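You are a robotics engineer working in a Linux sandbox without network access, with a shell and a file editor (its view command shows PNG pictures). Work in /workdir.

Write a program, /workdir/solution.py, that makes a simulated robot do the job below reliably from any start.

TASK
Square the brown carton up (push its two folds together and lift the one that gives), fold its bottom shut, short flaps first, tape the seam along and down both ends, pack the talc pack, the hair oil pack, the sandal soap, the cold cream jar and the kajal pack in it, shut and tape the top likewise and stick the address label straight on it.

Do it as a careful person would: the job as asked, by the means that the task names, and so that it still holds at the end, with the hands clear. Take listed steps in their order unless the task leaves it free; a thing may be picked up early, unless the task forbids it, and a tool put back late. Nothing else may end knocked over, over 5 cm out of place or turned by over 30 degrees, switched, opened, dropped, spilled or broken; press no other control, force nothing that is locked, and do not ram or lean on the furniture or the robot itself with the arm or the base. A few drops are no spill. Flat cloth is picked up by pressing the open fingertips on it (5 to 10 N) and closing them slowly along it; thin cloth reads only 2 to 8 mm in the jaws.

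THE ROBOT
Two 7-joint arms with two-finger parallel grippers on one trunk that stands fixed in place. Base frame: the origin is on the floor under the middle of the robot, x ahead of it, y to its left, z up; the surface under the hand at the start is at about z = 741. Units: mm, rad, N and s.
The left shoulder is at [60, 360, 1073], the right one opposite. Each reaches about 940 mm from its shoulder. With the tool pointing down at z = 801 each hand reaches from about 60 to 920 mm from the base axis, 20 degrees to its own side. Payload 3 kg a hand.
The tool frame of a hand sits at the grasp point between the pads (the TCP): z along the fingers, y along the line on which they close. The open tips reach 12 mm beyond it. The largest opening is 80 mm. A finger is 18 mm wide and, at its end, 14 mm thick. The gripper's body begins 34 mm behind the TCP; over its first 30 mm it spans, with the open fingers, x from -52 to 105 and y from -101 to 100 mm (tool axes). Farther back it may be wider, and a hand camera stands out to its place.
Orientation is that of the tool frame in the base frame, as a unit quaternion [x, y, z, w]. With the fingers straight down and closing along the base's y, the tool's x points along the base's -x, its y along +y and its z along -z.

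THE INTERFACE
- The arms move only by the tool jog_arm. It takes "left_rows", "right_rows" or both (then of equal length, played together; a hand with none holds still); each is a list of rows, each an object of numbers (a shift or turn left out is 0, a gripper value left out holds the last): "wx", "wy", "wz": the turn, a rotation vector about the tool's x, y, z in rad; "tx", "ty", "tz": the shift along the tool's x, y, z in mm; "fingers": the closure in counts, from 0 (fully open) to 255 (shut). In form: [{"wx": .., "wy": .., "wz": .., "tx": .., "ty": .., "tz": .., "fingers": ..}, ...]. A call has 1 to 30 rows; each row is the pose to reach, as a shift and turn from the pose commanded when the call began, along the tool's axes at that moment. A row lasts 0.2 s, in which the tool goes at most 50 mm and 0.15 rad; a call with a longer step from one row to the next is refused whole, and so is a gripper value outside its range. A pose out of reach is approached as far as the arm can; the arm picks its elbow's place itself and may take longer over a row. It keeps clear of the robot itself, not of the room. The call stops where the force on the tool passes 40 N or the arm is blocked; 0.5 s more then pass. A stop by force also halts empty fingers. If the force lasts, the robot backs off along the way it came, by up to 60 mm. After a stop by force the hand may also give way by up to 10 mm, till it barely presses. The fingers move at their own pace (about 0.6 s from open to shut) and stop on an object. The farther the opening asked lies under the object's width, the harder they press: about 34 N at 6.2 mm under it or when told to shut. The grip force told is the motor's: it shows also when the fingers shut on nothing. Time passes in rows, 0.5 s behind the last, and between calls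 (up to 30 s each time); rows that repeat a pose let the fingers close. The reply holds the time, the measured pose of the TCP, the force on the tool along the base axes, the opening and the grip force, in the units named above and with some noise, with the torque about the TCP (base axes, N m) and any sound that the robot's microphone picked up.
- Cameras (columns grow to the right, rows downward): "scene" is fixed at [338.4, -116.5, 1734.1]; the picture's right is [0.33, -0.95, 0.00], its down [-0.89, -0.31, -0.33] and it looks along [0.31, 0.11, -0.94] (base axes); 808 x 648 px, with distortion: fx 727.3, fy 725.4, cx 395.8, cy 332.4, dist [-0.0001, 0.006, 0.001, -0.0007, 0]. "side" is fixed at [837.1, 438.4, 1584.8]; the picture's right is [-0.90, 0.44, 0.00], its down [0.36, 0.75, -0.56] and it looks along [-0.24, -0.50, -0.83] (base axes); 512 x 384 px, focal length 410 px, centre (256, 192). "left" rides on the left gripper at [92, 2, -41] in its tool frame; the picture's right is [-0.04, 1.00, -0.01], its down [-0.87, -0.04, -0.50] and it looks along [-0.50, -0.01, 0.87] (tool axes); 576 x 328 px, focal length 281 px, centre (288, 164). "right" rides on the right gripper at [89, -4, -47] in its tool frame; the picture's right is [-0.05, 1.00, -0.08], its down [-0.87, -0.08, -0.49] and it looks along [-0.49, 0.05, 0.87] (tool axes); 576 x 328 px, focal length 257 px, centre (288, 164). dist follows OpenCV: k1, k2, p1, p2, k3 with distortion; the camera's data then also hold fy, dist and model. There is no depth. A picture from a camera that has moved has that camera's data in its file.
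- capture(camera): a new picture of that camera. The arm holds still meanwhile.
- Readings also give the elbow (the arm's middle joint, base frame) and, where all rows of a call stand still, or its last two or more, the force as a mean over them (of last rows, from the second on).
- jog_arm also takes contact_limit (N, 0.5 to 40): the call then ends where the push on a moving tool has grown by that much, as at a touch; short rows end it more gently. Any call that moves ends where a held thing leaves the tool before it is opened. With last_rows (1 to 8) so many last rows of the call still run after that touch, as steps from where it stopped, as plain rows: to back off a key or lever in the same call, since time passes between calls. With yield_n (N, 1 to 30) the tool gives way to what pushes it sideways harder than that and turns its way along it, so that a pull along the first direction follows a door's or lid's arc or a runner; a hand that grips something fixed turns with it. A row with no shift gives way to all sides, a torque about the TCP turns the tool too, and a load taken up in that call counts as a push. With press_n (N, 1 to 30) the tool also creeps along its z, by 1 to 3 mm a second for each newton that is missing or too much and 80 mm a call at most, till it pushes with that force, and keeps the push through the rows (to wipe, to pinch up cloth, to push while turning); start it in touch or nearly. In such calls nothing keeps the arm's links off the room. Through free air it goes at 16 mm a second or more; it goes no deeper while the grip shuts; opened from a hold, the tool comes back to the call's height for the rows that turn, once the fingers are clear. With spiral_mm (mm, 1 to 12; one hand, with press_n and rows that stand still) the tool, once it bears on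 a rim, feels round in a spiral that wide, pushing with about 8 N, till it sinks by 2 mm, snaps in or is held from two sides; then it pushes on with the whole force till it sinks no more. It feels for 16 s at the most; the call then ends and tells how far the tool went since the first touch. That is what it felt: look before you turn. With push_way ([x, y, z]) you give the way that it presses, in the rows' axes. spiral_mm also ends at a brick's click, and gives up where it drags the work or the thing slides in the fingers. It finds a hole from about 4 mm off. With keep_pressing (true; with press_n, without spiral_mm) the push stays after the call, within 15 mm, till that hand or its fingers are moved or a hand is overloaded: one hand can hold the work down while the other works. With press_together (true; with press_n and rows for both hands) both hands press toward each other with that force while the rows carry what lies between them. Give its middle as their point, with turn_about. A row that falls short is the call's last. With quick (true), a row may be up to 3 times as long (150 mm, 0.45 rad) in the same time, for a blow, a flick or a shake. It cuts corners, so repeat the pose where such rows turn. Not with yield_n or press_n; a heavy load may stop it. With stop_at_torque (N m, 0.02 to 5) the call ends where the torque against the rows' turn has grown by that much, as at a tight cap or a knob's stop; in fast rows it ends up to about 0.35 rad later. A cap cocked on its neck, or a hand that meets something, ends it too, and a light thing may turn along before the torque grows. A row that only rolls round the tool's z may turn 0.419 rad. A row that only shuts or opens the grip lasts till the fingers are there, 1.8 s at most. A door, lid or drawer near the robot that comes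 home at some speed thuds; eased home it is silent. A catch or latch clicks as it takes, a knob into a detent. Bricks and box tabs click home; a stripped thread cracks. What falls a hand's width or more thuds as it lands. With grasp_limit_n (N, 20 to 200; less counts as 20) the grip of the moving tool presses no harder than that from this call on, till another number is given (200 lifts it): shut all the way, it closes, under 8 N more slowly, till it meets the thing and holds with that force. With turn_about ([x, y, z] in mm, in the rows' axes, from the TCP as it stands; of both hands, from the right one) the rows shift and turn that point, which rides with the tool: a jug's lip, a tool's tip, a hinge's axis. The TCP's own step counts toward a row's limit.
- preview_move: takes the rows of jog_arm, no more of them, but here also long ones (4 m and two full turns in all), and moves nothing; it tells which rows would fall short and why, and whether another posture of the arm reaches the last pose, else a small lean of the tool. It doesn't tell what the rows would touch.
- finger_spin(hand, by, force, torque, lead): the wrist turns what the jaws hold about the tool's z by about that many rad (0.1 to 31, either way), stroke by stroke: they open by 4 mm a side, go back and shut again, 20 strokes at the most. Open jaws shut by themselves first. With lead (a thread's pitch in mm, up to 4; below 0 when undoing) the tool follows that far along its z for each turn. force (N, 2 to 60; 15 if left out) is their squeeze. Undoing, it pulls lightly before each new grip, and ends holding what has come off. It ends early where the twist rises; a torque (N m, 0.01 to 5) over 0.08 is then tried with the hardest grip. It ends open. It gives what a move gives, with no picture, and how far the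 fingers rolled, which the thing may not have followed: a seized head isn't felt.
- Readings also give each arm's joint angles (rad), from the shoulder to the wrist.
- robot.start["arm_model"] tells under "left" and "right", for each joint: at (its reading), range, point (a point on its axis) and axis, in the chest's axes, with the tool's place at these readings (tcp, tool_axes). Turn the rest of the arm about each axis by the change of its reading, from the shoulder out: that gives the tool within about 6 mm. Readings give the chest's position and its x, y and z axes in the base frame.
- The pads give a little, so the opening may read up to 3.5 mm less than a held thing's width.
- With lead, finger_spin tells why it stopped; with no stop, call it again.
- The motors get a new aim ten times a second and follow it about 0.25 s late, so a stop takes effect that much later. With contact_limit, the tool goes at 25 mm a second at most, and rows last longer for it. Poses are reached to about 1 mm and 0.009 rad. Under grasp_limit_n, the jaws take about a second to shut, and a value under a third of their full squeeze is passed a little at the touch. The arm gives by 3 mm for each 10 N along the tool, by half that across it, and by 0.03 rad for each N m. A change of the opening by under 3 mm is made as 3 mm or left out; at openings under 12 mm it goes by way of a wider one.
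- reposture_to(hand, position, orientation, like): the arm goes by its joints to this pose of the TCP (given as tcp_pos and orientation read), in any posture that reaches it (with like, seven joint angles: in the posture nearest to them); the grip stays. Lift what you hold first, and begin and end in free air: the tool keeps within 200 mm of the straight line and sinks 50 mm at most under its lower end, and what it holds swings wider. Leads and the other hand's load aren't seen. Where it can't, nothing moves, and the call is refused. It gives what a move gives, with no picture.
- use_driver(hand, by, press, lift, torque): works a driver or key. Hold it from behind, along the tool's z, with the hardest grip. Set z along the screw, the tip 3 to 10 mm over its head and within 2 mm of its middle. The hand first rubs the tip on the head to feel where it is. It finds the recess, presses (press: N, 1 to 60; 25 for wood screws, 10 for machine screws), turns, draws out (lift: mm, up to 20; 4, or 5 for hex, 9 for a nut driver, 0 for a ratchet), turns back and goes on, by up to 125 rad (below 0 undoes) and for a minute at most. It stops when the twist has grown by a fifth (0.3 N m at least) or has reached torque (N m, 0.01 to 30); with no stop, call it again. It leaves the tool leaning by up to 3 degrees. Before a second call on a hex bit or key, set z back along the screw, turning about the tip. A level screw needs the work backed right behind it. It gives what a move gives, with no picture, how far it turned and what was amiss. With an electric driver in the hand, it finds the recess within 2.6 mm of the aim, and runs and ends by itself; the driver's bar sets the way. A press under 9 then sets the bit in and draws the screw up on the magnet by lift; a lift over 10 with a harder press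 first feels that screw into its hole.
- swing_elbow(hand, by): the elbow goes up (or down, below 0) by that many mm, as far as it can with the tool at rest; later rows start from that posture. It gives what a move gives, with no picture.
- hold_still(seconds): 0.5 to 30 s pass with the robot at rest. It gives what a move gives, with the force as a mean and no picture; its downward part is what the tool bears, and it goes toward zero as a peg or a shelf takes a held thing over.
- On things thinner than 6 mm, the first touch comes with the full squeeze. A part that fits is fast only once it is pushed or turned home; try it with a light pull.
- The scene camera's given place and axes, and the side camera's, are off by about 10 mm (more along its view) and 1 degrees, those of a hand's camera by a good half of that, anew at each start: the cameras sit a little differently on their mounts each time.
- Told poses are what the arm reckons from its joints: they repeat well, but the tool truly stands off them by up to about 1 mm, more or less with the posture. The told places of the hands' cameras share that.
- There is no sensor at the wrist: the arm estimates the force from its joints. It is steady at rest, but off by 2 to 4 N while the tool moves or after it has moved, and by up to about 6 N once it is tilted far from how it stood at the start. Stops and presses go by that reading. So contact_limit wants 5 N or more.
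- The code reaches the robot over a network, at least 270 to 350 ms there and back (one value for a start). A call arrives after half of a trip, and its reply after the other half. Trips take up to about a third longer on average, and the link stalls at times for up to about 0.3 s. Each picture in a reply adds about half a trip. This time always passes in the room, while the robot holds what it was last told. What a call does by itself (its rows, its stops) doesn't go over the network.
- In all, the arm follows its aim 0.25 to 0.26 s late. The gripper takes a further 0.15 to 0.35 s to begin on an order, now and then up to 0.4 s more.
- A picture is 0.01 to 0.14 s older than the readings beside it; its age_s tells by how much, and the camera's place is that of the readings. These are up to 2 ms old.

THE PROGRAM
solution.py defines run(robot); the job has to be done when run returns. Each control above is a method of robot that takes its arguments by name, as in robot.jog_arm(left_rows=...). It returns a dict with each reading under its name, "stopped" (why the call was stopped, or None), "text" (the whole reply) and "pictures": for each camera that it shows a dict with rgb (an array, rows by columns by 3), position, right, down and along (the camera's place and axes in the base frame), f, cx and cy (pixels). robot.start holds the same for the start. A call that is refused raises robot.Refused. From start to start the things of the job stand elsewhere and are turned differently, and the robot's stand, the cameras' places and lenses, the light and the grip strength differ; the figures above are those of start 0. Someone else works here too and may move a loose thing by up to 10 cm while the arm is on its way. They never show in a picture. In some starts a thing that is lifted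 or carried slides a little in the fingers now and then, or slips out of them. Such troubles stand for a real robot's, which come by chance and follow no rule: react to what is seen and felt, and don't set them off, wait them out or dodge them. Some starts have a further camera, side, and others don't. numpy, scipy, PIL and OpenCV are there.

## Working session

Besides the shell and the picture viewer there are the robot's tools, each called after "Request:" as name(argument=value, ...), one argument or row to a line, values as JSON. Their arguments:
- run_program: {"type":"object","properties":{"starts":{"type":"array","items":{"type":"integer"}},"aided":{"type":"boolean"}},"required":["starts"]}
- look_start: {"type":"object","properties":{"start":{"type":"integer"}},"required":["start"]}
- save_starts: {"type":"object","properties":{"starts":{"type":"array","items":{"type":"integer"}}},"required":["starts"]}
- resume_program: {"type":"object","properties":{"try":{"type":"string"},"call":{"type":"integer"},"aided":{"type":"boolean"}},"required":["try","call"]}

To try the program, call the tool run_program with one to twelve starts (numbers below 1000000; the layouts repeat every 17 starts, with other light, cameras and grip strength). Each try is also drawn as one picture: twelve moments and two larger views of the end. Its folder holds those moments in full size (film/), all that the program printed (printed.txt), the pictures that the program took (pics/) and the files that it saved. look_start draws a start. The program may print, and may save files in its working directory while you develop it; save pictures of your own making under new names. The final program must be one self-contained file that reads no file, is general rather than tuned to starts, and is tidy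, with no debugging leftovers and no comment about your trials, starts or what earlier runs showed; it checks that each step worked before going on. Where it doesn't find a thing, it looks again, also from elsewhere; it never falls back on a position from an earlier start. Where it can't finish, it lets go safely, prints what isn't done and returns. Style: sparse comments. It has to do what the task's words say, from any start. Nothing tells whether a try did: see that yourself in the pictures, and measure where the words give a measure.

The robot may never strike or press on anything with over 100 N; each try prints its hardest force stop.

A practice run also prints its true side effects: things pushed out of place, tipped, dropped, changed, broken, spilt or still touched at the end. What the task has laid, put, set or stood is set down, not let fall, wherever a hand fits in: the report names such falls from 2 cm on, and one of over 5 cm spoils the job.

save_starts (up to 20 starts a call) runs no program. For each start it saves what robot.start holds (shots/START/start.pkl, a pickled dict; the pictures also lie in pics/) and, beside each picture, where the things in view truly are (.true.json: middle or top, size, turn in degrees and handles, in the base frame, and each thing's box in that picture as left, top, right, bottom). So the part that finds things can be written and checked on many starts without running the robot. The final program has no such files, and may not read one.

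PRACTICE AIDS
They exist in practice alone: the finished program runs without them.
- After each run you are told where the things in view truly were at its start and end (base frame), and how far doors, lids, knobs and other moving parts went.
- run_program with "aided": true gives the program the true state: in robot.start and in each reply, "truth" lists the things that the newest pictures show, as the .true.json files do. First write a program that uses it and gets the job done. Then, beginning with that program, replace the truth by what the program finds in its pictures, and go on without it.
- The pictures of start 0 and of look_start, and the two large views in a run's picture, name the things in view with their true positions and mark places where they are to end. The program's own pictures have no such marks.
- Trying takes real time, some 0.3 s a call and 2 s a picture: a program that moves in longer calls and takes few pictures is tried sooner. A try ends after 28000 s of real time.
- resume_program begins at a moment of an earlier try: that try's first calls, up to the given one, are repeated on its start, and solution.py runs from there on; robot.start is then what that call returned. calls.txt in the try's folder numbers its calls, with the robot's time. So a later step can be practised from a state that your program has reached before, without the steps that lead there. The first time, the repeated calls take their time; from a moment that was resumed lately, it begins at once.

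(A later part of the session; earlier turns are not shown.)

```bash
cd /workdir && cat src/h_eyes.py && cat dev.py exp/full.py res.sh lg.sh && cat ed.py
```

```text
# ---------------------------------------------------------------- seeing

SIZES = {TALC: (105, 52, 30), OIL: (108, 36, 36), SOAP: (78, 50, 27), JAR: (50, 50, 34), KAJAL: (85, 24, 20)}
FEEDER_TOP = 75.0
SURVEY = {"left": ((660, 230, 0, 38), (660, -10, -10, 38), (690, 300, -90, 55), (640, -60, -70, 55), (600, 150, 180, 0)),
          "right": ((660, -620, 0, 38), (660, -300, 0, 38), (660, -20, 5, 38), (640, -150, 80, 55), (690, -450, 90, 55),
                    (620, -520, 180, 0))}


def pack_shape(length, width, height):
    return [cuboid(length / 2, width / 2, (0, height))]


def lid_shape(_, width, height):
    return [drum(0, 0, width / 2, (0.68 * height, height))]


def label_shape(wider):
    return [cuboid(57 + wider, 38 + wider, (0,))]


def gun_shape(wider):
    return [cuboid((-60 - wider, 68 + wider), 11 + wider, (16.5, 41.5)), drum(130, 26, 36 + wider, (53.5,))]


def flat_shape(wider):
    boards = ((124, -182, 38, 9), (120, 30, 182, 5), (124, -32, 182, 0), (120, -182, -30, 3), (46, -185, 0, 7), (46, -9, 185, 2))
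    return [cuboid(x + wider, (right - wider, left + wider), (z, z + 4)) for x, right, left, z in boards]


def lying_shape(angle):
    lean = np.array([EX, EY, (0, -cos(angle), sin(angle))])
    return [np.vstack([cuboid(124, END - 7, SIDE), cuboid(120, END, SIDE - 7)]) @ lean + SIDE * sin(angle) * EZ]


def standing_shape(top, shear, *flaps):
    """The flaps' angles go round from the one at +x, a long one."""
    parts = [np.vstack([cuboid(SIDE, END - 5, (0, top - 2)), cuboid(SIDE - 5, END, (4, top - 6))])]
    for k, angle in enumerate(flaps):
        half, width, crease = (END, SIDE, top - 6) if k % 2 else (SIDE, END, top - 2)
        parts.append(apply(flat_pose(0, 0, crease, 90 * k) @ pose((half - 2, 0, 0), rot(EY, -angle)), cuboid(2, width - 7, (0, FLAP))))
    return [part + part[:, :1] * sin(shear) * EY for part in parts]


def corners(block):
    return apply(block.T, pack_shape(*block.size)[0])


def place_of(T):
    return (*T[:3, 3], heading(T[:, 0]))


def peaks(image, count):
    tops = np.argwhere(image == ndimage.maximum_filter(image, 15))
    return sorted(map(tuple, tops), key=image.__getitem__, reverse=True)[:count]


class Eyes:
    """Finds things with the hands' cameras and keeps where they are."""

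    def __init__(self, arms):
        self.arms, self.table = arms, TABLE
        self.goods, self.fixed = {}, {}
        self.offset, self.tone = dict.fromkeys(HANDS, np.eye(4)), dict.fromkeys(HANDS, 0.0)
        self.colours = {hand: dict(COLOURS) for hand in HANDS}
        self.rim = self.top = None

    def snap(self, hand):
        arms = self.arms
        view = View(arms.call("capture", camera=hand)["pictures"][hand], hand)
        view.T, view.log, view.colours = view.T @ self.offset[hand], view.log - self.tone[hand], self.colours[hand]
        fingers = [apply(arms.measured(hand), finger(side, arms.width(hand))) for side in (1, -1)]
        view.clear = view.cover(fingers, 14) == 0
        return view

    def look(self, hand, target, distance, R=DOWN):
        """A picture from above and that far off, with the hand tilted from R about its y."""
        arms = self.arms
        ahead = unit(np.cross(R[:, 1], EZ))
        side = np.sign(ahead @ R @ (-0.5, 0, 0.87))
        shoulder = arms.chain[hand].shoulder[:2]
        out = (target - side * distance * ahead)[:2] - shoulder
        T = pose((*(shoulder + out * min(1, 660 / np.linalg.norm(out))), arms.high + 30), aim(-EZ, -ahead))
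        for _ in range(4):
            x, y, z = apply(inv(T), target) - (90, 0, -44)
            T = T @ pose(R=rot(EY, deg(np.arctan2(x, z)) + 30) @ rot(EX, -0.2 * deg(np.arctan2(y, z))))
        arms.bring(hand, [T], 80)
        return self.snap(hand)

    def overview(self, hand, x, y, yaw, lean):
        self.arms.bring(hand, [flat_pose(x, y, self.arms.high, yaw) @ pose(R=rot(EY, -lean) @ aim(-EZ, EX))], 80)
        return self.snap(hand)

    def look_round(self, aside=0):
        views = []
        self.arms.rest("right")
        for hand, stops in SURVEY.items():
            views += [self.overview(hand, x - aside / 2, y + aside, yaw, lean) for x, y, yaw, lean in stops]
            self.arms.rest(hand)
        return views

    def grid(self, height):
        return np.stack(np.meshgrid(np.arange(430, 1000, 4), np.arange(-960, 540, 4), self.table + height, indexing="ij"), -1)[:, :, 0]

    def adjust(self, views):
        """Calibrates the cameras' places and colours, and finds the table's top."""
        offset = calibrate(views)
        for hand in HANDS:
            own = [view for view in views if view.hand == hand]
            colours = np.vstack([sample(view.log, view.project(self.grid(0)[40:115, 45:315])).reshape(-1, 3) for view in own])
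            colours = colours[colours.max(1) > np.nanmedian(colours[:, 1]) - 0.6]
            warmth = colours[:, 0] - colours[:, 2]
            tone = np.median(colours[abs(warmth - np.percentile(warmth, 35)) < 0.08], 0)
            self.offset[hand], self.tone[hand] = self.offset[hand] @ offset[hand], self.tone[hand] + tone
            for view in own:
                view.T, view.log = view.T @ offset[hand], view.log - tone
        patches = ndimage.label(ndimage.binary_opening(Fit(views, "table", None).plan(self.grid(0)) > 0.5, iterations=3))[0]
        top = np.isin(patches, patches[45:115, 75:310]) & (patches > 0)
        self.rim = cv2.convexHull(self.grid(0)[top][:, :2].astype(np.float32))
        self.top = cv2.fillConvexPoly(np.zeros(top.shape), cv2.convexHull(np.argwhere(top)[:, ::-1]), 1)

    def on_table(self, points, margin=12):
        return all(cv2.pointPolygonTest(self.rim, (float(p[0]), float(p[1])), True) > margin for p in points)

    def others(self, name):
        blocks = {**{n: [b] for n, b in self.goods.items()}, **self.fixed}
        return [corners(b) for n in blocks if n != name for b in blocks[n]]

    def spots(self, fit, height, radius, count=3):
        grid = self.grid(height)
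        plan = fit.plan(grid) * ndimage.binary_erosion(self.top, iterations=5)
        stands_out = ndimage.gaussian_filter(plan, radius / 4) - 0.5 * ndimage.gaussian_filter(plan, radius / 2)
        return [grid[spot][:2] for spot in peaks(stands_out, count)]

    def accept(self, what, fits, least):
        numbers, quality = max(fits, key=lambda fit: fit[1])
        if quality < least:
            raise Unseen(f"the {what} isn't seen")
        return flat_pose(*numbers[:4]), numbers[4:]

    def find_label(self, views, near=None):
        """The label on its feeder; without near, also the table's height, from the feeder's."""
        fit, grid = Fit(views, "label", label_shape), self.grid(FEEDER_TOP)
        plan, nearby = fit.plan(grid, 0.6), lattice((-100, 100), (-100, 100), (0, 0), 4)
        matches, yaws = [], range(-40, 41, 5)
        for yaw in yaws:
            x, y, _ = (nearby @ rot(EZ, yaw)).T
            label = (abs(x) < 55) & (abs(y) < 36)
            frame = (abs(x - 26) < 54) & (abs(y) < 54) & ((x > 59) | (abs(y) > 40))
            matches.append(cv2.filter2D(np.log(plan + 0.1), -1, (label / label.sum() - frame / frame.sum()).reshape(51, 51).T))
        matches = np.array(matches) * self.top
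        guesses = [np.array([*grid[spot], yaws[matches[:, spot[0], spot[1]].argmax()], 0.4]) for spot in peaks(matches.max(0), 4)]
        spread = np.array([10, 10, 8 * (near is None), 8, 0.7])
        L = self.accept("address label", [fit.refine(guess, guess, spread) for guess in guesses], 0.5)[0]
        self.table = L[2, 3] - FEEDER_TOP
        self.fixed["feeder"] = [Block(L @ pose((26, 0, -FEEDER_TOP)), (118, 120, FEEDER_TOP)),
                                Block(L @ pose((0, 0, -FEEDER_TOP)), (118, 80, FEEDER_TOP + 2))]
        return L

    def find_gun(self, views):
        fit = Fit(views, "red", gun_shape, self.others("gun"))
        fits = [fit.best([(*(hub - rot(EZ, yaw)[:2, :2] @ (130, 26)), self.table, yaw, 0) for yaw in range(0, 360, 4)], (6, 6, 0, 3, 0.7))
                for hub in self.spots(fit, 53, 25)]
        G = self.accept("tape gun", fits, 0.6)[0] @ pose((0, 0, HANDLE_Z))
        self.fixed["gun"] = gun_blocks(G)
        return G

    def find_flat(self, views):
        fit = Fit(views, "card", flat_shape, self.others("carton"))
        guesses = [(*spot, self.table, yaw, 0) for spot in self.spots(fit, 8, 90) for yaw in range(-60, 61, 10)]
        F = self.accept("flat carton", [fit.best(guesses, (20, 20, 0, 6, 0.7))], 0.5)[0]
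        self.fixed["carton"] = [Block(F, (252, 374, 14))]
        return F

    def find_good(self, name, views, near=None):
        """Near where it was and as large, or else anywhere on the table, lying on either long face."""
        fit, boxy = Fit(views, name, pack_shape if name != JAR else lid_shape, self.others(name)), name != JAR
        length, width, height = SIZES[name]
        if near:
            fits = [fit.best([(*place_of(near.T), *near.size)], (10, 10, 0, 12 * boxy, boxy, 1, 0.5))]
        else:
            fits = [fit.best([(*spot, self.table, yaw, *size) for yaw in range(0, 1 + 160 * boxy, 20)],
                             (8, 8, 0, 12 * boxy, *(0.06 * np.multiply(size, (boxy, 1, 1)))))
                    for spot in self.spots(fit, 0.7 * height, width / 2.5)
                    for size in [(length, width, height), (length, height, width)][:1 + (name in (TALC, SOAP))]]
        T, size = self.accept(name, fits, 0.55)
        self.goods[name] = Block(T, size if boxy else size[[1, 1, 2]])
        return self.goods[name]

    def survey(self, aside):
        views = self.look_round(aside)
        self.adjust(views)
        self.goods.clear()
        self.fixed.clear()
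        found = self.find_label(views), self.find_gun(views)
        for name in GOODS:
            self.find_good(name, views)
        F = self.find_flat(views)
        for hand in HANDS:
            card = apply(F, lattice((-100, 100), (-160, 160), (9, 9)))[None]
            logs = np.hstack([sample(view.log, view.project(card)) for view in views if view.hand == hand])
            self.colours[hand]["card"] = colour_of(np.nanmedian(logs[0], 0))
        return (*found, F)

    def insist(self, find, views):
        try:
            return find(views)
        except Unseen:
            return find(self.look_round())

    def good(self, name, hand):
        try:
            return self.find_good(name, [self.snap(hand)], self.goods[name])
        except Unseen:
            views = [self.look(hand, self.goods[name].T[:3, 3], 150, rot(EZ, yaw) @ DOWN) for yaw in (-35, 35)]
            return self.insist(lambda views: self.find_good(name, views), views)

    def flat(self, near):
        return self.insist(self.find_flat, [self.look("right", near[:3, 3], 70)])

    def gun(self, near):
        return self.insist(self.find_gun, [self.look("right", apply(near, (60, 10, 0)), 50)])

    def label(self, near):
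        x, y = near[:2, 3]
        return self.insist(lambda views: self.find_label(views, near), [self.overview("left", x - 150, y, heading(near[:, 0]), 45)])

    def carton(self, views, near, shape, measures, spread, hidden=()):
        """The carton's frame and measures; it is looked for within a hand's width of near."""
        fit = Fit(views, "card", shape, self.others("carton") + list(hidden))
        fits = [fit.best([(*place_of(near), *measures)], (15, 15, 0, 6, *spread))]
        if fits[0][1] < 0.7:
            tries = product((-80, -40, 0, 40, 80), (-80, -40, 0, 40, 80), range(-60, 61, 20))
            fits.append(fit.best([(*place_of(near @ flat_pose(x, y, 0, yaw)), *measures) for x, y, yaw in tries], (15, 15, 0, 6, *spread), 4))
        return self.accept("carton", fits, 0.5)
import glob, time, pickle, os, json
for _f in sorted(glob.glob('/workdir/src/*.py')):
    exec(compile(open(_f).read(), _f, 'exec'))
np.set_printoptions(precision=1, suppress=True, linewidth=200)
STD = ('stops so far','taken','time_s','left_','right_','chest','left joints','right joints')
def extra(r):
    return ' | '.join(l for l in r['text'].split('\n') if not l.startswith(STD)).replace('the force on the tool changed by as much as was asked; the commanded pose now lies on the row\'s line, as far along as the tool got','touch')
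class Log:
    """Prints a line for each call."""
    def __init__(s, robot, quiet=False):
        s.r = robot; s.start = robot.start;
        if 'arm_model' not in s.start: s.start = {**s.start, 'arm_model': pickle.load(open('/workdir/shots/0/start.pkl','rb'))['arm_model']}
        if 'left_tcp_pos' not in s.start: s.start = {**s.start, **robot.hold_still(seconds=0.5)}
        s.Refused = robot.Refused; s.n = 0; s.T = {}; s.quiet = quiet; s.trace=None; s.frame=np.eye(4)
        s.note(robot.start)
    def note(s, r):
        s.seen = [t['name'] for t in r.get('truth') or []]
        for t in r.get('truth') or []: s.T[t['name']] = t
    def __getattr__(s, name):
        f = getattr(s.r, name)
        def g(**k):
            r = f(**k); s.n += 1; s.note(r); s.held(r); s.wallgap(name,k,r)
            hs = [h for h in HANDS if h+'_rows' in k or k.get('hand') == h] or ([] if name == 'capture' else HANDS)
            if s.trace and name!='capture' and s.trace[0]<=s.n<=s.trace[1]: s.line(r)
            if s.quiet==2 or s.quiet and extra(r) in ('','heard: rip'): return r
            if name == 'preview_move': print(f'  [{s.n}] preview', r['text']); return r
            print(f"  [{s.n}] {r.get('time_s')} {name} {k.get('camera','')}", *[f"{h[0].upper()} {np.array(r[h+'_tcp_pos'])} F{np.array(r[h+'_force'])} w{r[h+'_grip_width']}" for h in hs], 'STOP' if r['stopped'] else '', extra(r), flush=True)
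            return r
        return g
    def held(s, r):
        A=s.__dict__.get('A'); H=s.__dict__.setdefault('H',{})
        for h in HANDS:
            if A is None or h+'_tcp_pos' not in r: continue
            T=inv(pose(r[h+'_tcp_pos'],Rotation.from_quat(r[h+'_orientation']).as_matrix()))
            c={n:apply(T,[s.T[n]['centre']]+list(s.T[n].get('handles') or [])).ravel() for n in s.seen if n in GOODS or 'gun' in n}
            if h not in A.taken or not c: H[h]=c; continue
            n=min(c,key=lambda n:np.linalg.norm(c[n][-3:]))
            if n in H[h] and np.abs(c[n]-H[h][n]).max()>2.2: print(f'   [{s.n}] slid {n}',c[n]-H[h][n],r[h+'_grip_force']); H[h]=c
    def wallgap(s, name, k, r):
        A=s.__dict__.get('A'); E=s.__dict__.get('E')
        if A is None or E.rim is None or not ('right_rows' in k or k.get('hand')=='right'): return
        q0,q1=A.joints('right'),np.array(r['right_joint angles']); y=0
        for u in np.linspace(0,1,9) if name=='reposture_to' else [1]:
            T,P,_=A.chain['right'].forward(q0+u*(q1-q0)); y=min(y,apply(T,HAND)[:,1].min(),P[:,1].min()-70)
        if y<E.rim[:,0,1].min()-55: print(f'   [{s.n}] near wall {name} {y-E.rim[:,0,1].min():.0f}')
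    def line(s, r):
        B,a,fl=true_box(s); Fi=inv(s.frame); f=lambda v:' '.join(f'{x:.1f}' for x in v)
< truncated lines 285-286 >
...]),f'yaw{heading(B[:3,0]):.0f} xz{deg(np.arcsin(B[2,0])):.0f} zz{deg(np.arcsin(np.clip(B[2,2],-1,1))):.0f}']
        if s.__dict__.get('q'): o+=[' '.join(f'{x:.1f}' for x in r[s.q+'_joint angles'])]
        print(*o,' '.join(f'{k}{v}' for k,v in sorted(fl.items()) if abs(v)>1 and not (k[1]=='b' and v>87)),'STOP' if r['stopped'] else '',*re.findall(r"heard: (.*)", r["text"]),flush=True)
    def wall(s):
        for n in s.seen:
            if n.endswith('wall'): return 180-s.T[n]['now'] if 'back' in n else s.T[n]['now']
    def carton(s, *more):
        o = []
        for n in s.seen:
            t = s.T[n]
            if 'now' in t: o.append(f"{''.join(w[0] for w in n.split()[2:])}={t['now']:.0f}")
            elif n in ('brown carton',) or 'tape' in n or n in more: o.append(f"[{n} {t.get('centre', t.get('top'))} yaw {t.get('yaw')} tilt {t.get('tilt')} {t.get('handles','')}]")
        print('   truth:', *o)
def load(png):
    d = json.load(open(png[:-4]+'.json')); d['rgb'] = cv2.imread(png)[..., ::-1]
    return View(d, png[:-4].split('_')[-1])
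def save(name, rgb): cv2.imwrite(name, np.ascontiguousarray(rgb[..., ::-1]))
def planimg(v, F, x0, x1, y0, y1, s=3, g=20):
    """x to the right, y up"""
    im = cv2.remap(v.rgb, v.project(apply(F,np.stack(np.meshgrid(np.arange(x0, x1, 1/s), np.arange(y1, y0, -1/s),0),-1)[:,:,0])).astype(np.float32),None,cv2.INTER_CUBIC)
    for x in range(int(np.ceil(x0/g))*g, int(x1), g):
        cv2.putText(im, str(x), (int((x-x0)*s)-8, 10), 0, 0.33, (255,255,0), 1)
        for y in range(int(np.ceil(y0/g))*g, int(y1), g):
            cv2.circle(im, (int((x-x0)*s), int((y1-y)*s)), 1, (0,255,255), -1)
    for y in range(int(np.ceil(y0/g))*g, int(y1), g): cv2.putText(im, str(y), (0, int((y1-y)*s)+4), 0, 0.33, (255,255,0), 1)
    return im
def mount(robot, A, h):
    return inv(pose(robot.start[h+'_tcp_pos'], Rotation.from_quat(robot.start[h+'_orientation']).as_matrix())) @ View(robot.start['pictures'][h]).T
def campose(Tc, at, d, up, dist):
    z = unit(d); dn = -unit(np.array(up)-z*(z@np.array(up)))
    return pose(np.array(at) - z*dist, np.column_stack([np.cross(dn,z),dn,z])) @ inv(Tc)

class Fake:
    Refused=ValueError
    def __init__(s,i): s.start=pickle.load(open(f'/workdir/shots/{i}/start.pkl','rb'))
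def truth0(i):
    T={}
    for f in glob.glob(f'/workdir/shots/{(i+17)%34}/pics/*.true.json')+glob.glob(f'/workdir/shots/{i%34}/pics/*.true.json'):
        for t in json.load(open(f))['things']: T[t['name']]=t
    if 'label feeder' not in T:
        l=T['address label']; T['label feeder']=dict(centre=list(apply(flat_pose(*l['centre'],l['yaw']+90),(26,0,-38))),yaw=l['yaw'],size=[120,118,75])
    return T
def postures(C, poses, n=60, seed=0):
    rng=np.random.default_rng(seed); out=[]
    for _ in range(n):
        q=rng.uniform(C.low*.7,C.high*.7); q[0]*=.6; q[2]*=.7
        q,m=C.solve(poses[0],q,60)
        if m>1: continue
        for k in range(8): q,m=C.solve(poses[0],q)
        qe,room=C.follow(q,poses)
        out.append((room,q,qe,C.forward(q)[1][3],C.forward(qe)[1][3]))
    return sorted(out,key=lambda o:-o[0])
def repo(A,h,poses):
    o=[o for o in postures(A.chain[h],poses,40) if min(o[3][2],o[4][2])>1090]
    q0=A.joints(h)
    o.sort(key=lambda o:-min(o[0],.4)+.03*np.abs(o[1]-q0).sum())
    T=poses[0]
    r=A.call('reposture_to',hand=h,position=T[:3,3].tolist(),orientation=Rotation.from_matrix(T[:3,:3]).as_quat().tolist(),like=o[0][1].tolist())
    A.cmd[h]=T
    print('   posture',round(o[0][0],2),o[0][1],'got',A.joints(h))
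def repo(A,h,poses,zmin=1090,n=40):
    C=A.chain[h]
    o=[o for o in postures(C,poses,n) if min(o[3][2],o[4][2])>zmin]
    q0=A.joints(h)
    o.sort(key=lambda o:-min(o[0],.4)+.03*np.abs(o[1]-q0).sum())
    goto_q(A,h,o[0][1],poses[0])
    print('   posture',round(o[0][0],2),o[0][1],'got',A.joints(h))
def goto_q(A,h,q1,T1,depth=0):
    C=A.chain[h]
    try:
        A.call('reposture_to',hand=h,position=T1[:3,3].tolist(),orientation=Rotation.from_matrix(T1[:3,:3]).as_quat().tolist(),like=q1.tolist())
        A.cmd[h]=T1
    except A.robot.Refused as e:
        print('   refused',depth,e)
        if depth>2: raise
        qm=(A.joints(h)+q1)/2
        Tm=C.forward(qm)[0]; print('   mid was at',Tm[:3,3])
        Tm[:3,3]=(A.cmd[h][:3,3]+T1[:3,3])/2+(0,0,40)
        qm,miss=C.solve(Tm,qm,40)
        goto_q(A,h,qm,C.forward(qm)[0],depth+1); goto_q(A,h,q1,T1,depth+1)
def true_box(robot):
    """Frame at the middle of the tube: x to the left wall, y front to back, z bottom to top; wall angle; flap angles."""
    T={n:robot.T[n] for n in robot.seen}; a=robot.wall()
    if a is None: a=getattr(robot,'_a',90) if '_a' in robot.__dict__ else 90
    robot.__dict__['_a']=a
    d=np.array([-np.cos(rad(a)),np.sin(rad(a)),0]); n=np.array([d[1],-d[0],0])
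    C={'front':-75*d-2*EY,'back':75*d+2*EY,'left':110*EX+2*n,'right':-110*EX-2*n}
    N={'front':-EY,'back':EY,'left':n,'right':-n}
    P,Q,fl=[],[],{}
    for w,c in C.items():
        t=T.get('brown carton' if w=='front' else f'brown carton {w} wall')
        if t: P.append(c);Q.append(t['centre'])
        for e,s in (('top',1),('bottom',-1)):
            t=T.get(f'brown carton {w} {e} flap')
            if t:
                p=c+s*EZ*(48 if w in('front','back') else 44); P+=[p,p+38*(s*EZ*np.cos(rad(t['now']))-N[w]*np.sin(rad(t['now'])))]; Q+=[t['pivot'],t['centre']]; fl[w[0]+e[0]]=round(t['now'])
    if len(P)<3: return None,a,fl
    P,Q=np.array(P),np.array(Q); R=Rotation.align_vectors(Q-Q.mean(0),P-P.mean(0))[0].as_matrix()
    return pose(Q.mean(0)-R@P.mean(0),R),a,fl
def say(robot,A,*w):
    B,a,fl=true_box(robot)
    print(*w,'L',A.force('left'),'R',A.force('right'),f'a={a:.0f}',*(() if B is None else (B[:3,3].round().astype(int),f'yaw{heading(B[:3,0]):.0f} xz{deg(np.arcsin(B[2,0])):.0f} zz{deg(np.arcsin(B[2,2])):.0f}')),' '.join(f'{k}{v}' for k,v in sorted(fl.items()) if v),flush=True)

class TrueEyes:
    """Stands in for the vision while the moves are worked out."""
    def __init__(s, arms): s.arms=arms; s.r=arms.robot; s.table=s.r.T['brown carton']['foot_top_z'][0] if 'brown carton' in s.r.T else None
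    def stock(s,i):
        T=truth0(i); s.goods={n:s.block(T[n]) for n in GOODS}
        s.fixed={'feeder':[s.block(T['label feeder']),Block(s.block(T['address label']).T,(80,118,77))]}
    def block(s,t): return Block(flat_pose(*t['centre'][:2],s.table,t['yaw']),t['size'])
    def on_table(s,P): return P[:,0].min()>570 and P[:,1].max()<300 and P[:,0].max()<900
    def good(s,name,hand):
        s.arms.call('capture',camera=hand); b=s.block(s.r.T[name]); was=s.goods[name]
        y=heading(was.T[:,0]); b.T=flat_pose(*b.T[:3,3],y if name==JAR else y+wrap(heading(b.T[:,0])-y,180))
        print('   good',name,hand,b.T[:2,3],round(heading(b.T[:,0])),s.r.n); s.goods[name]=b; return b
    def flat(s):
        A=s.arms
        if A.cmd['right'][2,3]<900: A.go({'right':shifted(A.cmd['right'],(0,0,230))})
        A.call('capture',camera='right')
        if 'brown carton' not in s.r.seen: A.call('capture',camera='side')
        t=s.r.T['brown carton']; F=flat_pose(*t['centre'][:2],s.table,t['yaw']+90)@pose((0,-75,0)); print('flat',F[:2,3],round(heading(F[:,0]))); return F
    def gun(s,near):
        A=s.arms
        A.bring('right',[pose((660,-600,s.table+320),DOWN)] if near is None else [pose((min(near[0,3]-70,700),near[1,3],s.table+320),DOWN)]); A.call('capture',camera='right')
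        if 'red tape gun' not in s.r.seen: print('gun not seen',s.r.seen); return near
        t=s.r.T['red tape gun']; print('gun',t['handles'][0],t['yaw']); return flat_pose(*t['handles'][0],t['yaw'])
    def box(s,near,*w):
        s.arms.call('capture',camera='scene'); B,a,fl=true_box(s.r)
        K=flat_pose(*B[:2,3],s.table,heading(near[:,0])+wrap(heading(B[:,0])-heading(near[:,1]),180)); o=inv(near)@K
        print(*w,f'[{s.r.n}] a={a:.0f} yaw {heading(K[:,0]):.0f} off',o[:2,3],round(heading(o[:,0]),1),*[f'{k}{v}' for k,v in sorted(fl.items()) if abs(v)>1 and not (k[1]=='b' and v>87)]); return K

def rooms(make, hands=HANDS, Ws=((635,-280,748),(680,-280,730)), w=8):
    A=Arms(Fake(0)); o=[]
    for h in hands:
        for W in Ws:
            way=make(flat_pose(*W,w)); way=[x[h] if isinstance(x,dict) else x for x in way]
            q,r=A.chain[h].posture([A.above(h,way[0])]+way,A.joints(h)); o.append(f'{h[0]}{r:.2f}(q7 {q[6]:.1f})')
    return ' '.join(o)

def hand_views(run): return [load(f) for f in sorted(glob.glob(run+'/pics/*.png')) if f[:-4].split('_')[-1] in HANDS]
def overlay(v, fit, numbers, z=3, like=None, half=None, base=None):
    parts=fit.parts(numbers); w,n=fit.rim(v,parts); px=v.project(w@np.vstack(parts))
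    im=v.rgb if like is None else np.dstack([np.nan_to_num(like*255,nan=c) for c in (0,0,120)]).astype(np.uint8)
    im=cv2.resize(im,None,fx=z,fy=z,interpolation=cv2.INTER_CUBIC) if base is None else base
    for p in px: cv2.circle(im,tuple(np.int32(((p+.5)*z-.5)*16)),12 if z>1 else 6,(0,255,255),-1,shift=4)
    if half:
        c=np.int32(np.clip(v.project(np.vstack(parts)).mean(0),half,np.array([576,328])-half)*z); im=im[c[1]-half*z:c[1]+half*z,c[0]-half*z:c[0]+half*z]
    return im
def unfinger(run,V,opening=80):
    for v in V:
        M=pose((90,0,-44),DOWN.T@load(f'{run}/pics/000_{v.hand}.png').T[:3,:3])
        v.clear=v.cover([apply(v.T@inv(M),finger(s,opening)) for s in (1,-1)],14)==0
    return V
def prepared(run):
    V=unfinger(run,hand_views(run)[2:13]); E=Eyes(None)
    E.adjust(V); return E,V
def sees(v,p): return np.isfinite(sample(v.log,v.project(np.array([[p]],float)))).all()

def debug_run(robot, state=None, first=None, last=99, prep=None, retry=True):
    """state: pickle saved after a step of an earlier try (resume at that call)."""
    robot=Log(robot,1); J=Job(robot); robot.E=E=J.eyes; robot.A=A=J.arms; acc=E.accept
    def err(a,b,p=360): o=inv(b)@a; return f'e({o[0,3]:.1f} {o[1,3]:.1f} {wrap(heading(o[:,0]),p):.1f})'
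    def accept(w,fits,least):
        n,q=max(fits,key=lambda f:f[1]); T=flat_pose(*n[:4]); o=''; S={k:robot.T[k] for k in robot.seen}
        try:
            if w=='carton':
                B,a,fl=true_box(robot); o=err(T,flat_pose(*B[:3,3],heading(B[:,0])-90),180)+f' a{a:.0f} '+' '.join(f'{k}{v}' for k,v in sorted(fl.items()) if abs(v)>1 and not (k[1]=='b' and v>87))
            elif w=='flat carton': t=S['brown carton']; o=err(T,flat_pose(*t['centre'],t['yaw']+90)@pose((0,-75,0)))+f" dz{n[2]-t['foot_top_z'][0]:.1f}"
            elif w=='tape gun': t=S['red tape gun']; o=err(T,flat_pose(*t['handles'][0],t['yaw']))
            elif 'label' in w: t=robot.T['address label']; o=err(T,flat_pose(*t['centre'],t['yaw']+90))
            else: t=robot.T[w]; o=err(T,flat_pose(*t['centre'],t['yaw']),180 if w!=JAR else .01)
        except Exception: pass
        print(f'   [{robot.n}] see {w}',*[f'{v:.0f}' for v in n[[0,1,3]]],n[4:].round().astype(int),f'q{100*q:.0f}',o,flush=True)
        return acc(w,fits,least)
    E.accept=accept
    keys=dict(eyes='colours offset tone rim top goods fixed table',carton='K top flaps',gun='G home',arms='high',self='label bench')
    part=lambda p:J if p=='self' else getattr(J,p); k0=0
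    if state:
        k0,robot.n,D=pickle.load(open(state,'rb'))
        for (p,a),v in D.items():
            if a=='goods': E.goods.update({n:Block(*b) for n,b in v.items()})
            elif a=='fixed': E.fixed.update({n:[Block(*b) for b in l] for n,l in v.items()})
            else: setattr(part(p),a,v)
    if prep: prep(J,robot)
    t0=time.time()
    def saved(k,step,what):
        def go():
            print(f'== {k} {what} [{robot.n}] {A.last["time_s"]:.0f}s real {time.time()-t0:.0f}',flush=True)
            try: step()
            except Exception as e:
                import traceback
                print('   !!',*[f'{os.path.basename(f.filename)[2:-3]}:{f.lineno}' for f in traceback.extract_tb(e.__traceback__)[1:]]); raise
            D={(p,a):getattr(part(p),a) for p,l in keys.items() for a in l.split()}
            D['eyes','goods']={n:(b.T,b.size) for n,b in E.goods.items()}; D['eyes','fixed']={n:[(b.T,b.size) for b in l] for n,l in E.fixed.items()}
            pickle.dump((k+1,robot.n,D),open(f'state{k+1:02}.pkl','wb'))
        return go
    steps=[(w,saved(k,s,w)) for k,(w,s) in enumerate(J.steps())][k0 if first is None else first:last+1]
    if retry: J.steps=lambda:steps; J.run()
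    else:
        for w,s in steps: s()
    print('END',A.last['time_s'],round(time.time()-t0))
class Tee:
    def __init__(s): s.f=open('log.txt','w'); s.L=''
    def write(s,t): s.f.write(t); s.L+=t
    def flush(s): s.f.flush()
def quiet_run(robot,tail=4,**k):
    import sys,traceback
    out=sys.stdout; sys.stdout=T=Tee()
    try: debug_run(robot,**k)
    except Exception as e: traceback.print_exc(file=T,limit=-3); print('ERR',repr(e))
    finally: T.flush(); sys.stdout=out
    L=T.L.splitlines(); print(*[l[:110] for l in L[:-tail] if l.startswith(('Trying','Letting','Not done'))][:6],*[l[:200] for l in L[-tail:]],sep='\n')
def restored(run,k):
    _,n,D=pickle.load(open(f'{run}/state{k:02}.pkl','rb')); E=Eyes(None)
    for a in 'colours offset tone rim top table'.split(): setattr(E,a,D.get(('eyes',a),E.colours))
    E.goods={n:Block(*b) for n,b in D['eyes','goods'].items()}; E.fixed={n:[Block(*b) for b in l] for n,l in D['eyes','fixed'].items()}
    return E,D,n
def pics_before(run,E,n,count=2):
    calls=[int(l.split()[0]) for l in open(run+'/calls.txt') if 'capture' in l]; fs=sorted([f for f in glob.glob(run+'/pics/*.png') if '/000_' not in f],key=lambda f:int(f.split('/')[-1].split('_')[0]))
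    fs=[f for f,c in zip(fs,calls[-len(fs):]) if c<=n][-count:]; V=[load(f) for f in fs]
    for v in V: v.T=v.T@E.offset[v.hand]; v.log=v.log-E.tone[v.hand]; v.colours=E.colours[v.hand]
    return V
import sys; sys.path.insert(0,'/workdir')
from dev import *
def run(robot): quiet_run(robot,1)
#!/bin/bash
# res.sh run step [last] [tail]: writes the stub that resumes there
printf "import sys; sys.path.insert(0,'/workdir')\nfrom dev import *\ndef run(robot): quiet_run(robot,${4:-1},state='/workdir/runs/$1/state%02d.pkl',last=${3:-99})\n" $2 > solution.py
grep -m1 "== $2 " runs/$1/log.txt
#!/bin/bash
# lg.sh run from-step to-step [lines]
sed -n "/== $2 /,/== $3 /p" runs/$1/log.txt | grep -v "^    [a-z~^ ]\|^Trace\|^dev\.\|^ERR\|File \"\|: touch$" | sed 's/STOP stopped in row/row/; s/the force on the tool passed its limit at//; s/(the readings are from.*//; s/; the commanded pose.*//; s/red tape gun/gun/; s/  */ /g' | cut -c1-${W:-190} | head -n ${4:-30}
def sub(f,*pairs):
    f='/workdir/'+(f if '/' in f or f=='dev.py' else 'src/'+f); s=open(f).read()
    for a,b in zip(pairs[::2],pairs[1::2]):
        assert s.count(a)==1,(s.count(a),a)
        s=s.replace(a,b)
    open(f,'w').write(s)
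def between(f,a,b,new):
    f='/workdir/src/'+f; s=open(f).read(); assert s.count(a)==1,(s.count(a),a)
    i=s.index(a); j=s.index(b,i) if b else len(s); open(f,'w').write(s[:i]+new+s[j:])
```

```bash
cd /workdir && cat src/a_kin.py && cat exp/plansim.py && nproc
```

```text
class Chain:
    """One arm's joints, to foresee what it can reach."""

    def __init__(self, model, chest):
        self.zero = np.array(model["at"])
        self.low, self.high = np.array(model["range"]).T
        self.points = apply(chest, model["point"])
        self.axes = np.array([chest[:3, :3] @ unit(a) for a in model["axis"]])
        self.skew = np.array([np.cross(np.eye(3), a) for a in self.axes])
        self.skew2 = self.skew @ self.skew
        self.tool = chest @ pose(model["tcp"], Rotation.from_matrix(np.array(model["tool_axes"]).T).as_matrix())
        self.shoulder = self.points[0]
        self.low[3] = max(self.low[3], 0.55)
        self.wary = np.array([0.1, 0.1, 0.1, 0, 0.1, 0.1, 0.2])

    def forward(self, q):
        d = (q - self.zero)[:, None, None]
        turns = np.eye(3) + np.sin(d) * self.skew + (1 - np.cos(d)) * self.skew2
        R, p = np.eye(3), np.zeros(3)
        points, axes = np.empty((7, 3)), np.empty((7, 3))
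        for i in range(7):
            points[i], axes[i] = R @ self.points[i] + p, R @ self.axes[i]
            R = R @ turns[i]
            p = points[i] - R @ self.points[i]
        return pose(p, R) @ self.tool, points, axes

    def wrist(self, T):
        back = T[:3, 3] - 207 * T[:3, 2]
        toward = self.shoulder - back
        return back + 88 * unit(toward - toward @ T[:3, 2] * T[:3, 2])

    def span(self, T):
        """From the shoulder to the wrist; the stretched arm has 720."""
        return np.linalg.norm(self.wrist(T) - self.shoulder)

    def solve(self, goal, q, steps=25):
        """Joint angles near q for that pose, and by how many mm they miss it."""
        q = q.copy()
        for k in range(steps + 1):
            T, points, axes = self.forward(q)
            error = np.r_[(goal[:3, 3] - T[:3, 3]) / 300, cv2.Rodrigues(goal[:3, :3] @ T[:3, :3].T)[0][:, 0]]
            miss = 300 * np.linalg.norm(error)
            if k == steps or (miss < 0.5 and k >= 2):
                return q, miss
            J = np.vstack([np.cross(axes, T[:3, 3] - points).T / 300, axes.T])
            ease = 0.3 * (np.maximum(self.low + 0.5 - q, 0) - np.maximum(q - self.high + 0.5, 0)) * (k < steps - 8)
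            for _ in range(2):
                back = J.T @ np.linalg.inv(J @ J.T + 0.002 * np.eye(6))
                dq = back @ error + ease - back @ (J @ ease)
                ended = ((q <= self.low) & (dq < 0)) | ((q >= self.high) & (dq > 0))
                if not ended.any():
                    break
                J[:, ended] = 0
            q = np.clip(q + dq / max(1.0, np.abs(dq).max() / 0.3), self.low, self.high)

    def follow(self, q, poses):
        """The posture at the end of the way, and the least room on it; below 0 if the way fails."""
        room, here = 9.0, self.forward(q)[0]
        for goal in poses:
            d, a = gap(here, goal)
            n = int(max(d / 80, a / 0.3)) + 1
            for i in range(n):
                q, miss = self.solve(blend(here, goal, (i + 1) / n), q)
                if miss > 1.5:
                    return q, -miss
                elbow = self.forward(q)[1][3] - self.shoulder
                room = min(room, max(0, (np.minimum(q - self.low, self.high - q) - self.wary).min()), (elbow[2] + 90) / 300,
                           0.15 + abs(q[5]) / 2)
            here = goal
        return q, room

    def posture(self, poses, near):
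        """A posture at the first pose, with the elbow up, from which the others are best followed; and its room."""
        toward = rad(heading(poses[0][:3, 3] - 200 * poses[0][:3, 2] - self.shoulder))
        side = np.sign(self.shoulder[1])
        seeds = [near] + [np.array([toward + side * swing, 0.5, -side * swing, 1.7, q5, 0.9, q7])
                          for swing in (0.0, 0.7) for q5 in (-1.3, 0.0, 1.3) for q7 in (-2.4, 0.8)]
        best = (-np.inf, near, -9.0)
        for seed in seeds:
            q, miss = self.solve(poses[0], seed, 50)
            if miss < 1.0:
                room = self.follow(q, poses)[1]
                score = min(room, 0.5) - 0.02 * np.abs(q - near).sum()
                if score > best[0]:
                    best = (score, q, room)
        return best[1:]
import sys; sys.path.insert(0,'/workdir')
from dev import *
class Sim(Goods):
    def trouble(s,name):
        if name!=s.target: return False
        s.target=None; t=s.loose[name]
        for _ in range(200):
            b=Block(shifted(t.T,s.rng.uniform(50,100)*rot(EZ,s.rng.uniform(0,360))[:,0]),t.size)
            if np.hypot(b.T[0,3]-60,abs(b.T[1,3])-360)<905 and s.eyes.on_table(b.footprint()) and clearance(b.footprint(),s.plan.others(name))>10:
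                s.loose[name]=b; s.log.append(f"M:{name.split()[-2]}>{b.T[0,3]:.0f},{b.T[1,3]:.0f}"); return True
    def shift(s,name,hand,hold,down,spot):
        if not s.trouble(name): s.log.append(f"S{hand[0]}:{name.split()[-2]}>{spot[0,3]:.0f},{spot[1,3]:.0f}"); s.loose[name]=Block(spot,s.loose[name].size)
    def draw(s,name,hand,hold,o,spot):
        if not s.trouble(name): s.log.append(f"D{hand[0]}:{name.split()[-2]}>{spot[0,3]:.0f},{spot[1,3]:.0f}(t{deg(np.arccos(-hold[2,2])):.0f})"); s.loose[name]=Block(spot,s.loose[name].size)
for i in eval(sys.argv[1]):
    t0=time.time(); r=Log(Fake(i%17),2); A=Arms(r); E=TrueEyes(A); T=truth0(i%17); E.table=T['talc pack']['foot_top_z'][0]; E.stock(i%17); A.high=E.table+315
    x0=min(b.footprint()[:,0].min() for b in E.goods.values()); y1=max(310,T['label feeder']['centre'][1]+150); E.on_table=lambda Q:Q[:,0].min()>min(x0,555)-1 and Q[:,1].max()<y1
    P=Sim(A,E); P.log=[]; t=T['brown carton']; E.fixed['carton']=[Block(flat_pose(*t['centre'][:2],E.table,t['yaw']+90)@pose((0,-75,0)),(248,370,13))]
    P.rng=np.random.default_rng(i); P.target=GOODS[i//17%5] if i>=17 else None
    W=flat_pose(680 if x0>545 else 660,-280 if y1<440 else -240,E.table,8)
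    try:
        zone=[Block(W,(270,500,100))]+P.plan.foresee(carton_blocks(W)); F=E.fixed['carton'][0].T; G=W@pose((0,-40,0))
        P.make_room([Block(blend(F,G,u),(256,378,13)) for u in np.linspace(0.15,1,7)],zone); P.log.append('|')
        E.fixed['carton'][0].T=G; P.make_room(zone,[]); P.log.append('||')
        E.fixed['carton']=carton_blocks(W); P.plan.later=P.plan
        for n in GOODS:
            for k in range(9):
                if P.plan.packing_hold(n,P.loose[n].T) is None: P.ease(n,[])
                elif not P.trouble(n): P.loose.pop(n); P.log.append('ok'); break
            else: P.log.append('LOOP '+n); break
    except Failed as e: P.log.append('FAIL '+str(e))
    if len(sys.argv)>2 or any(l[:4] in('FAIL','LOOP') for l in P.log): print(i,i%17,*P.log,f'{time.time()-t0:.0f}s',*[f"{b.T[:2,3].round()}{heading(b.T[:,0]):.0f}" for b in list(P.loose.values())[:1]+E.fixed['feeder'][:1]*bool(P.loose)],flush=True)
2
```

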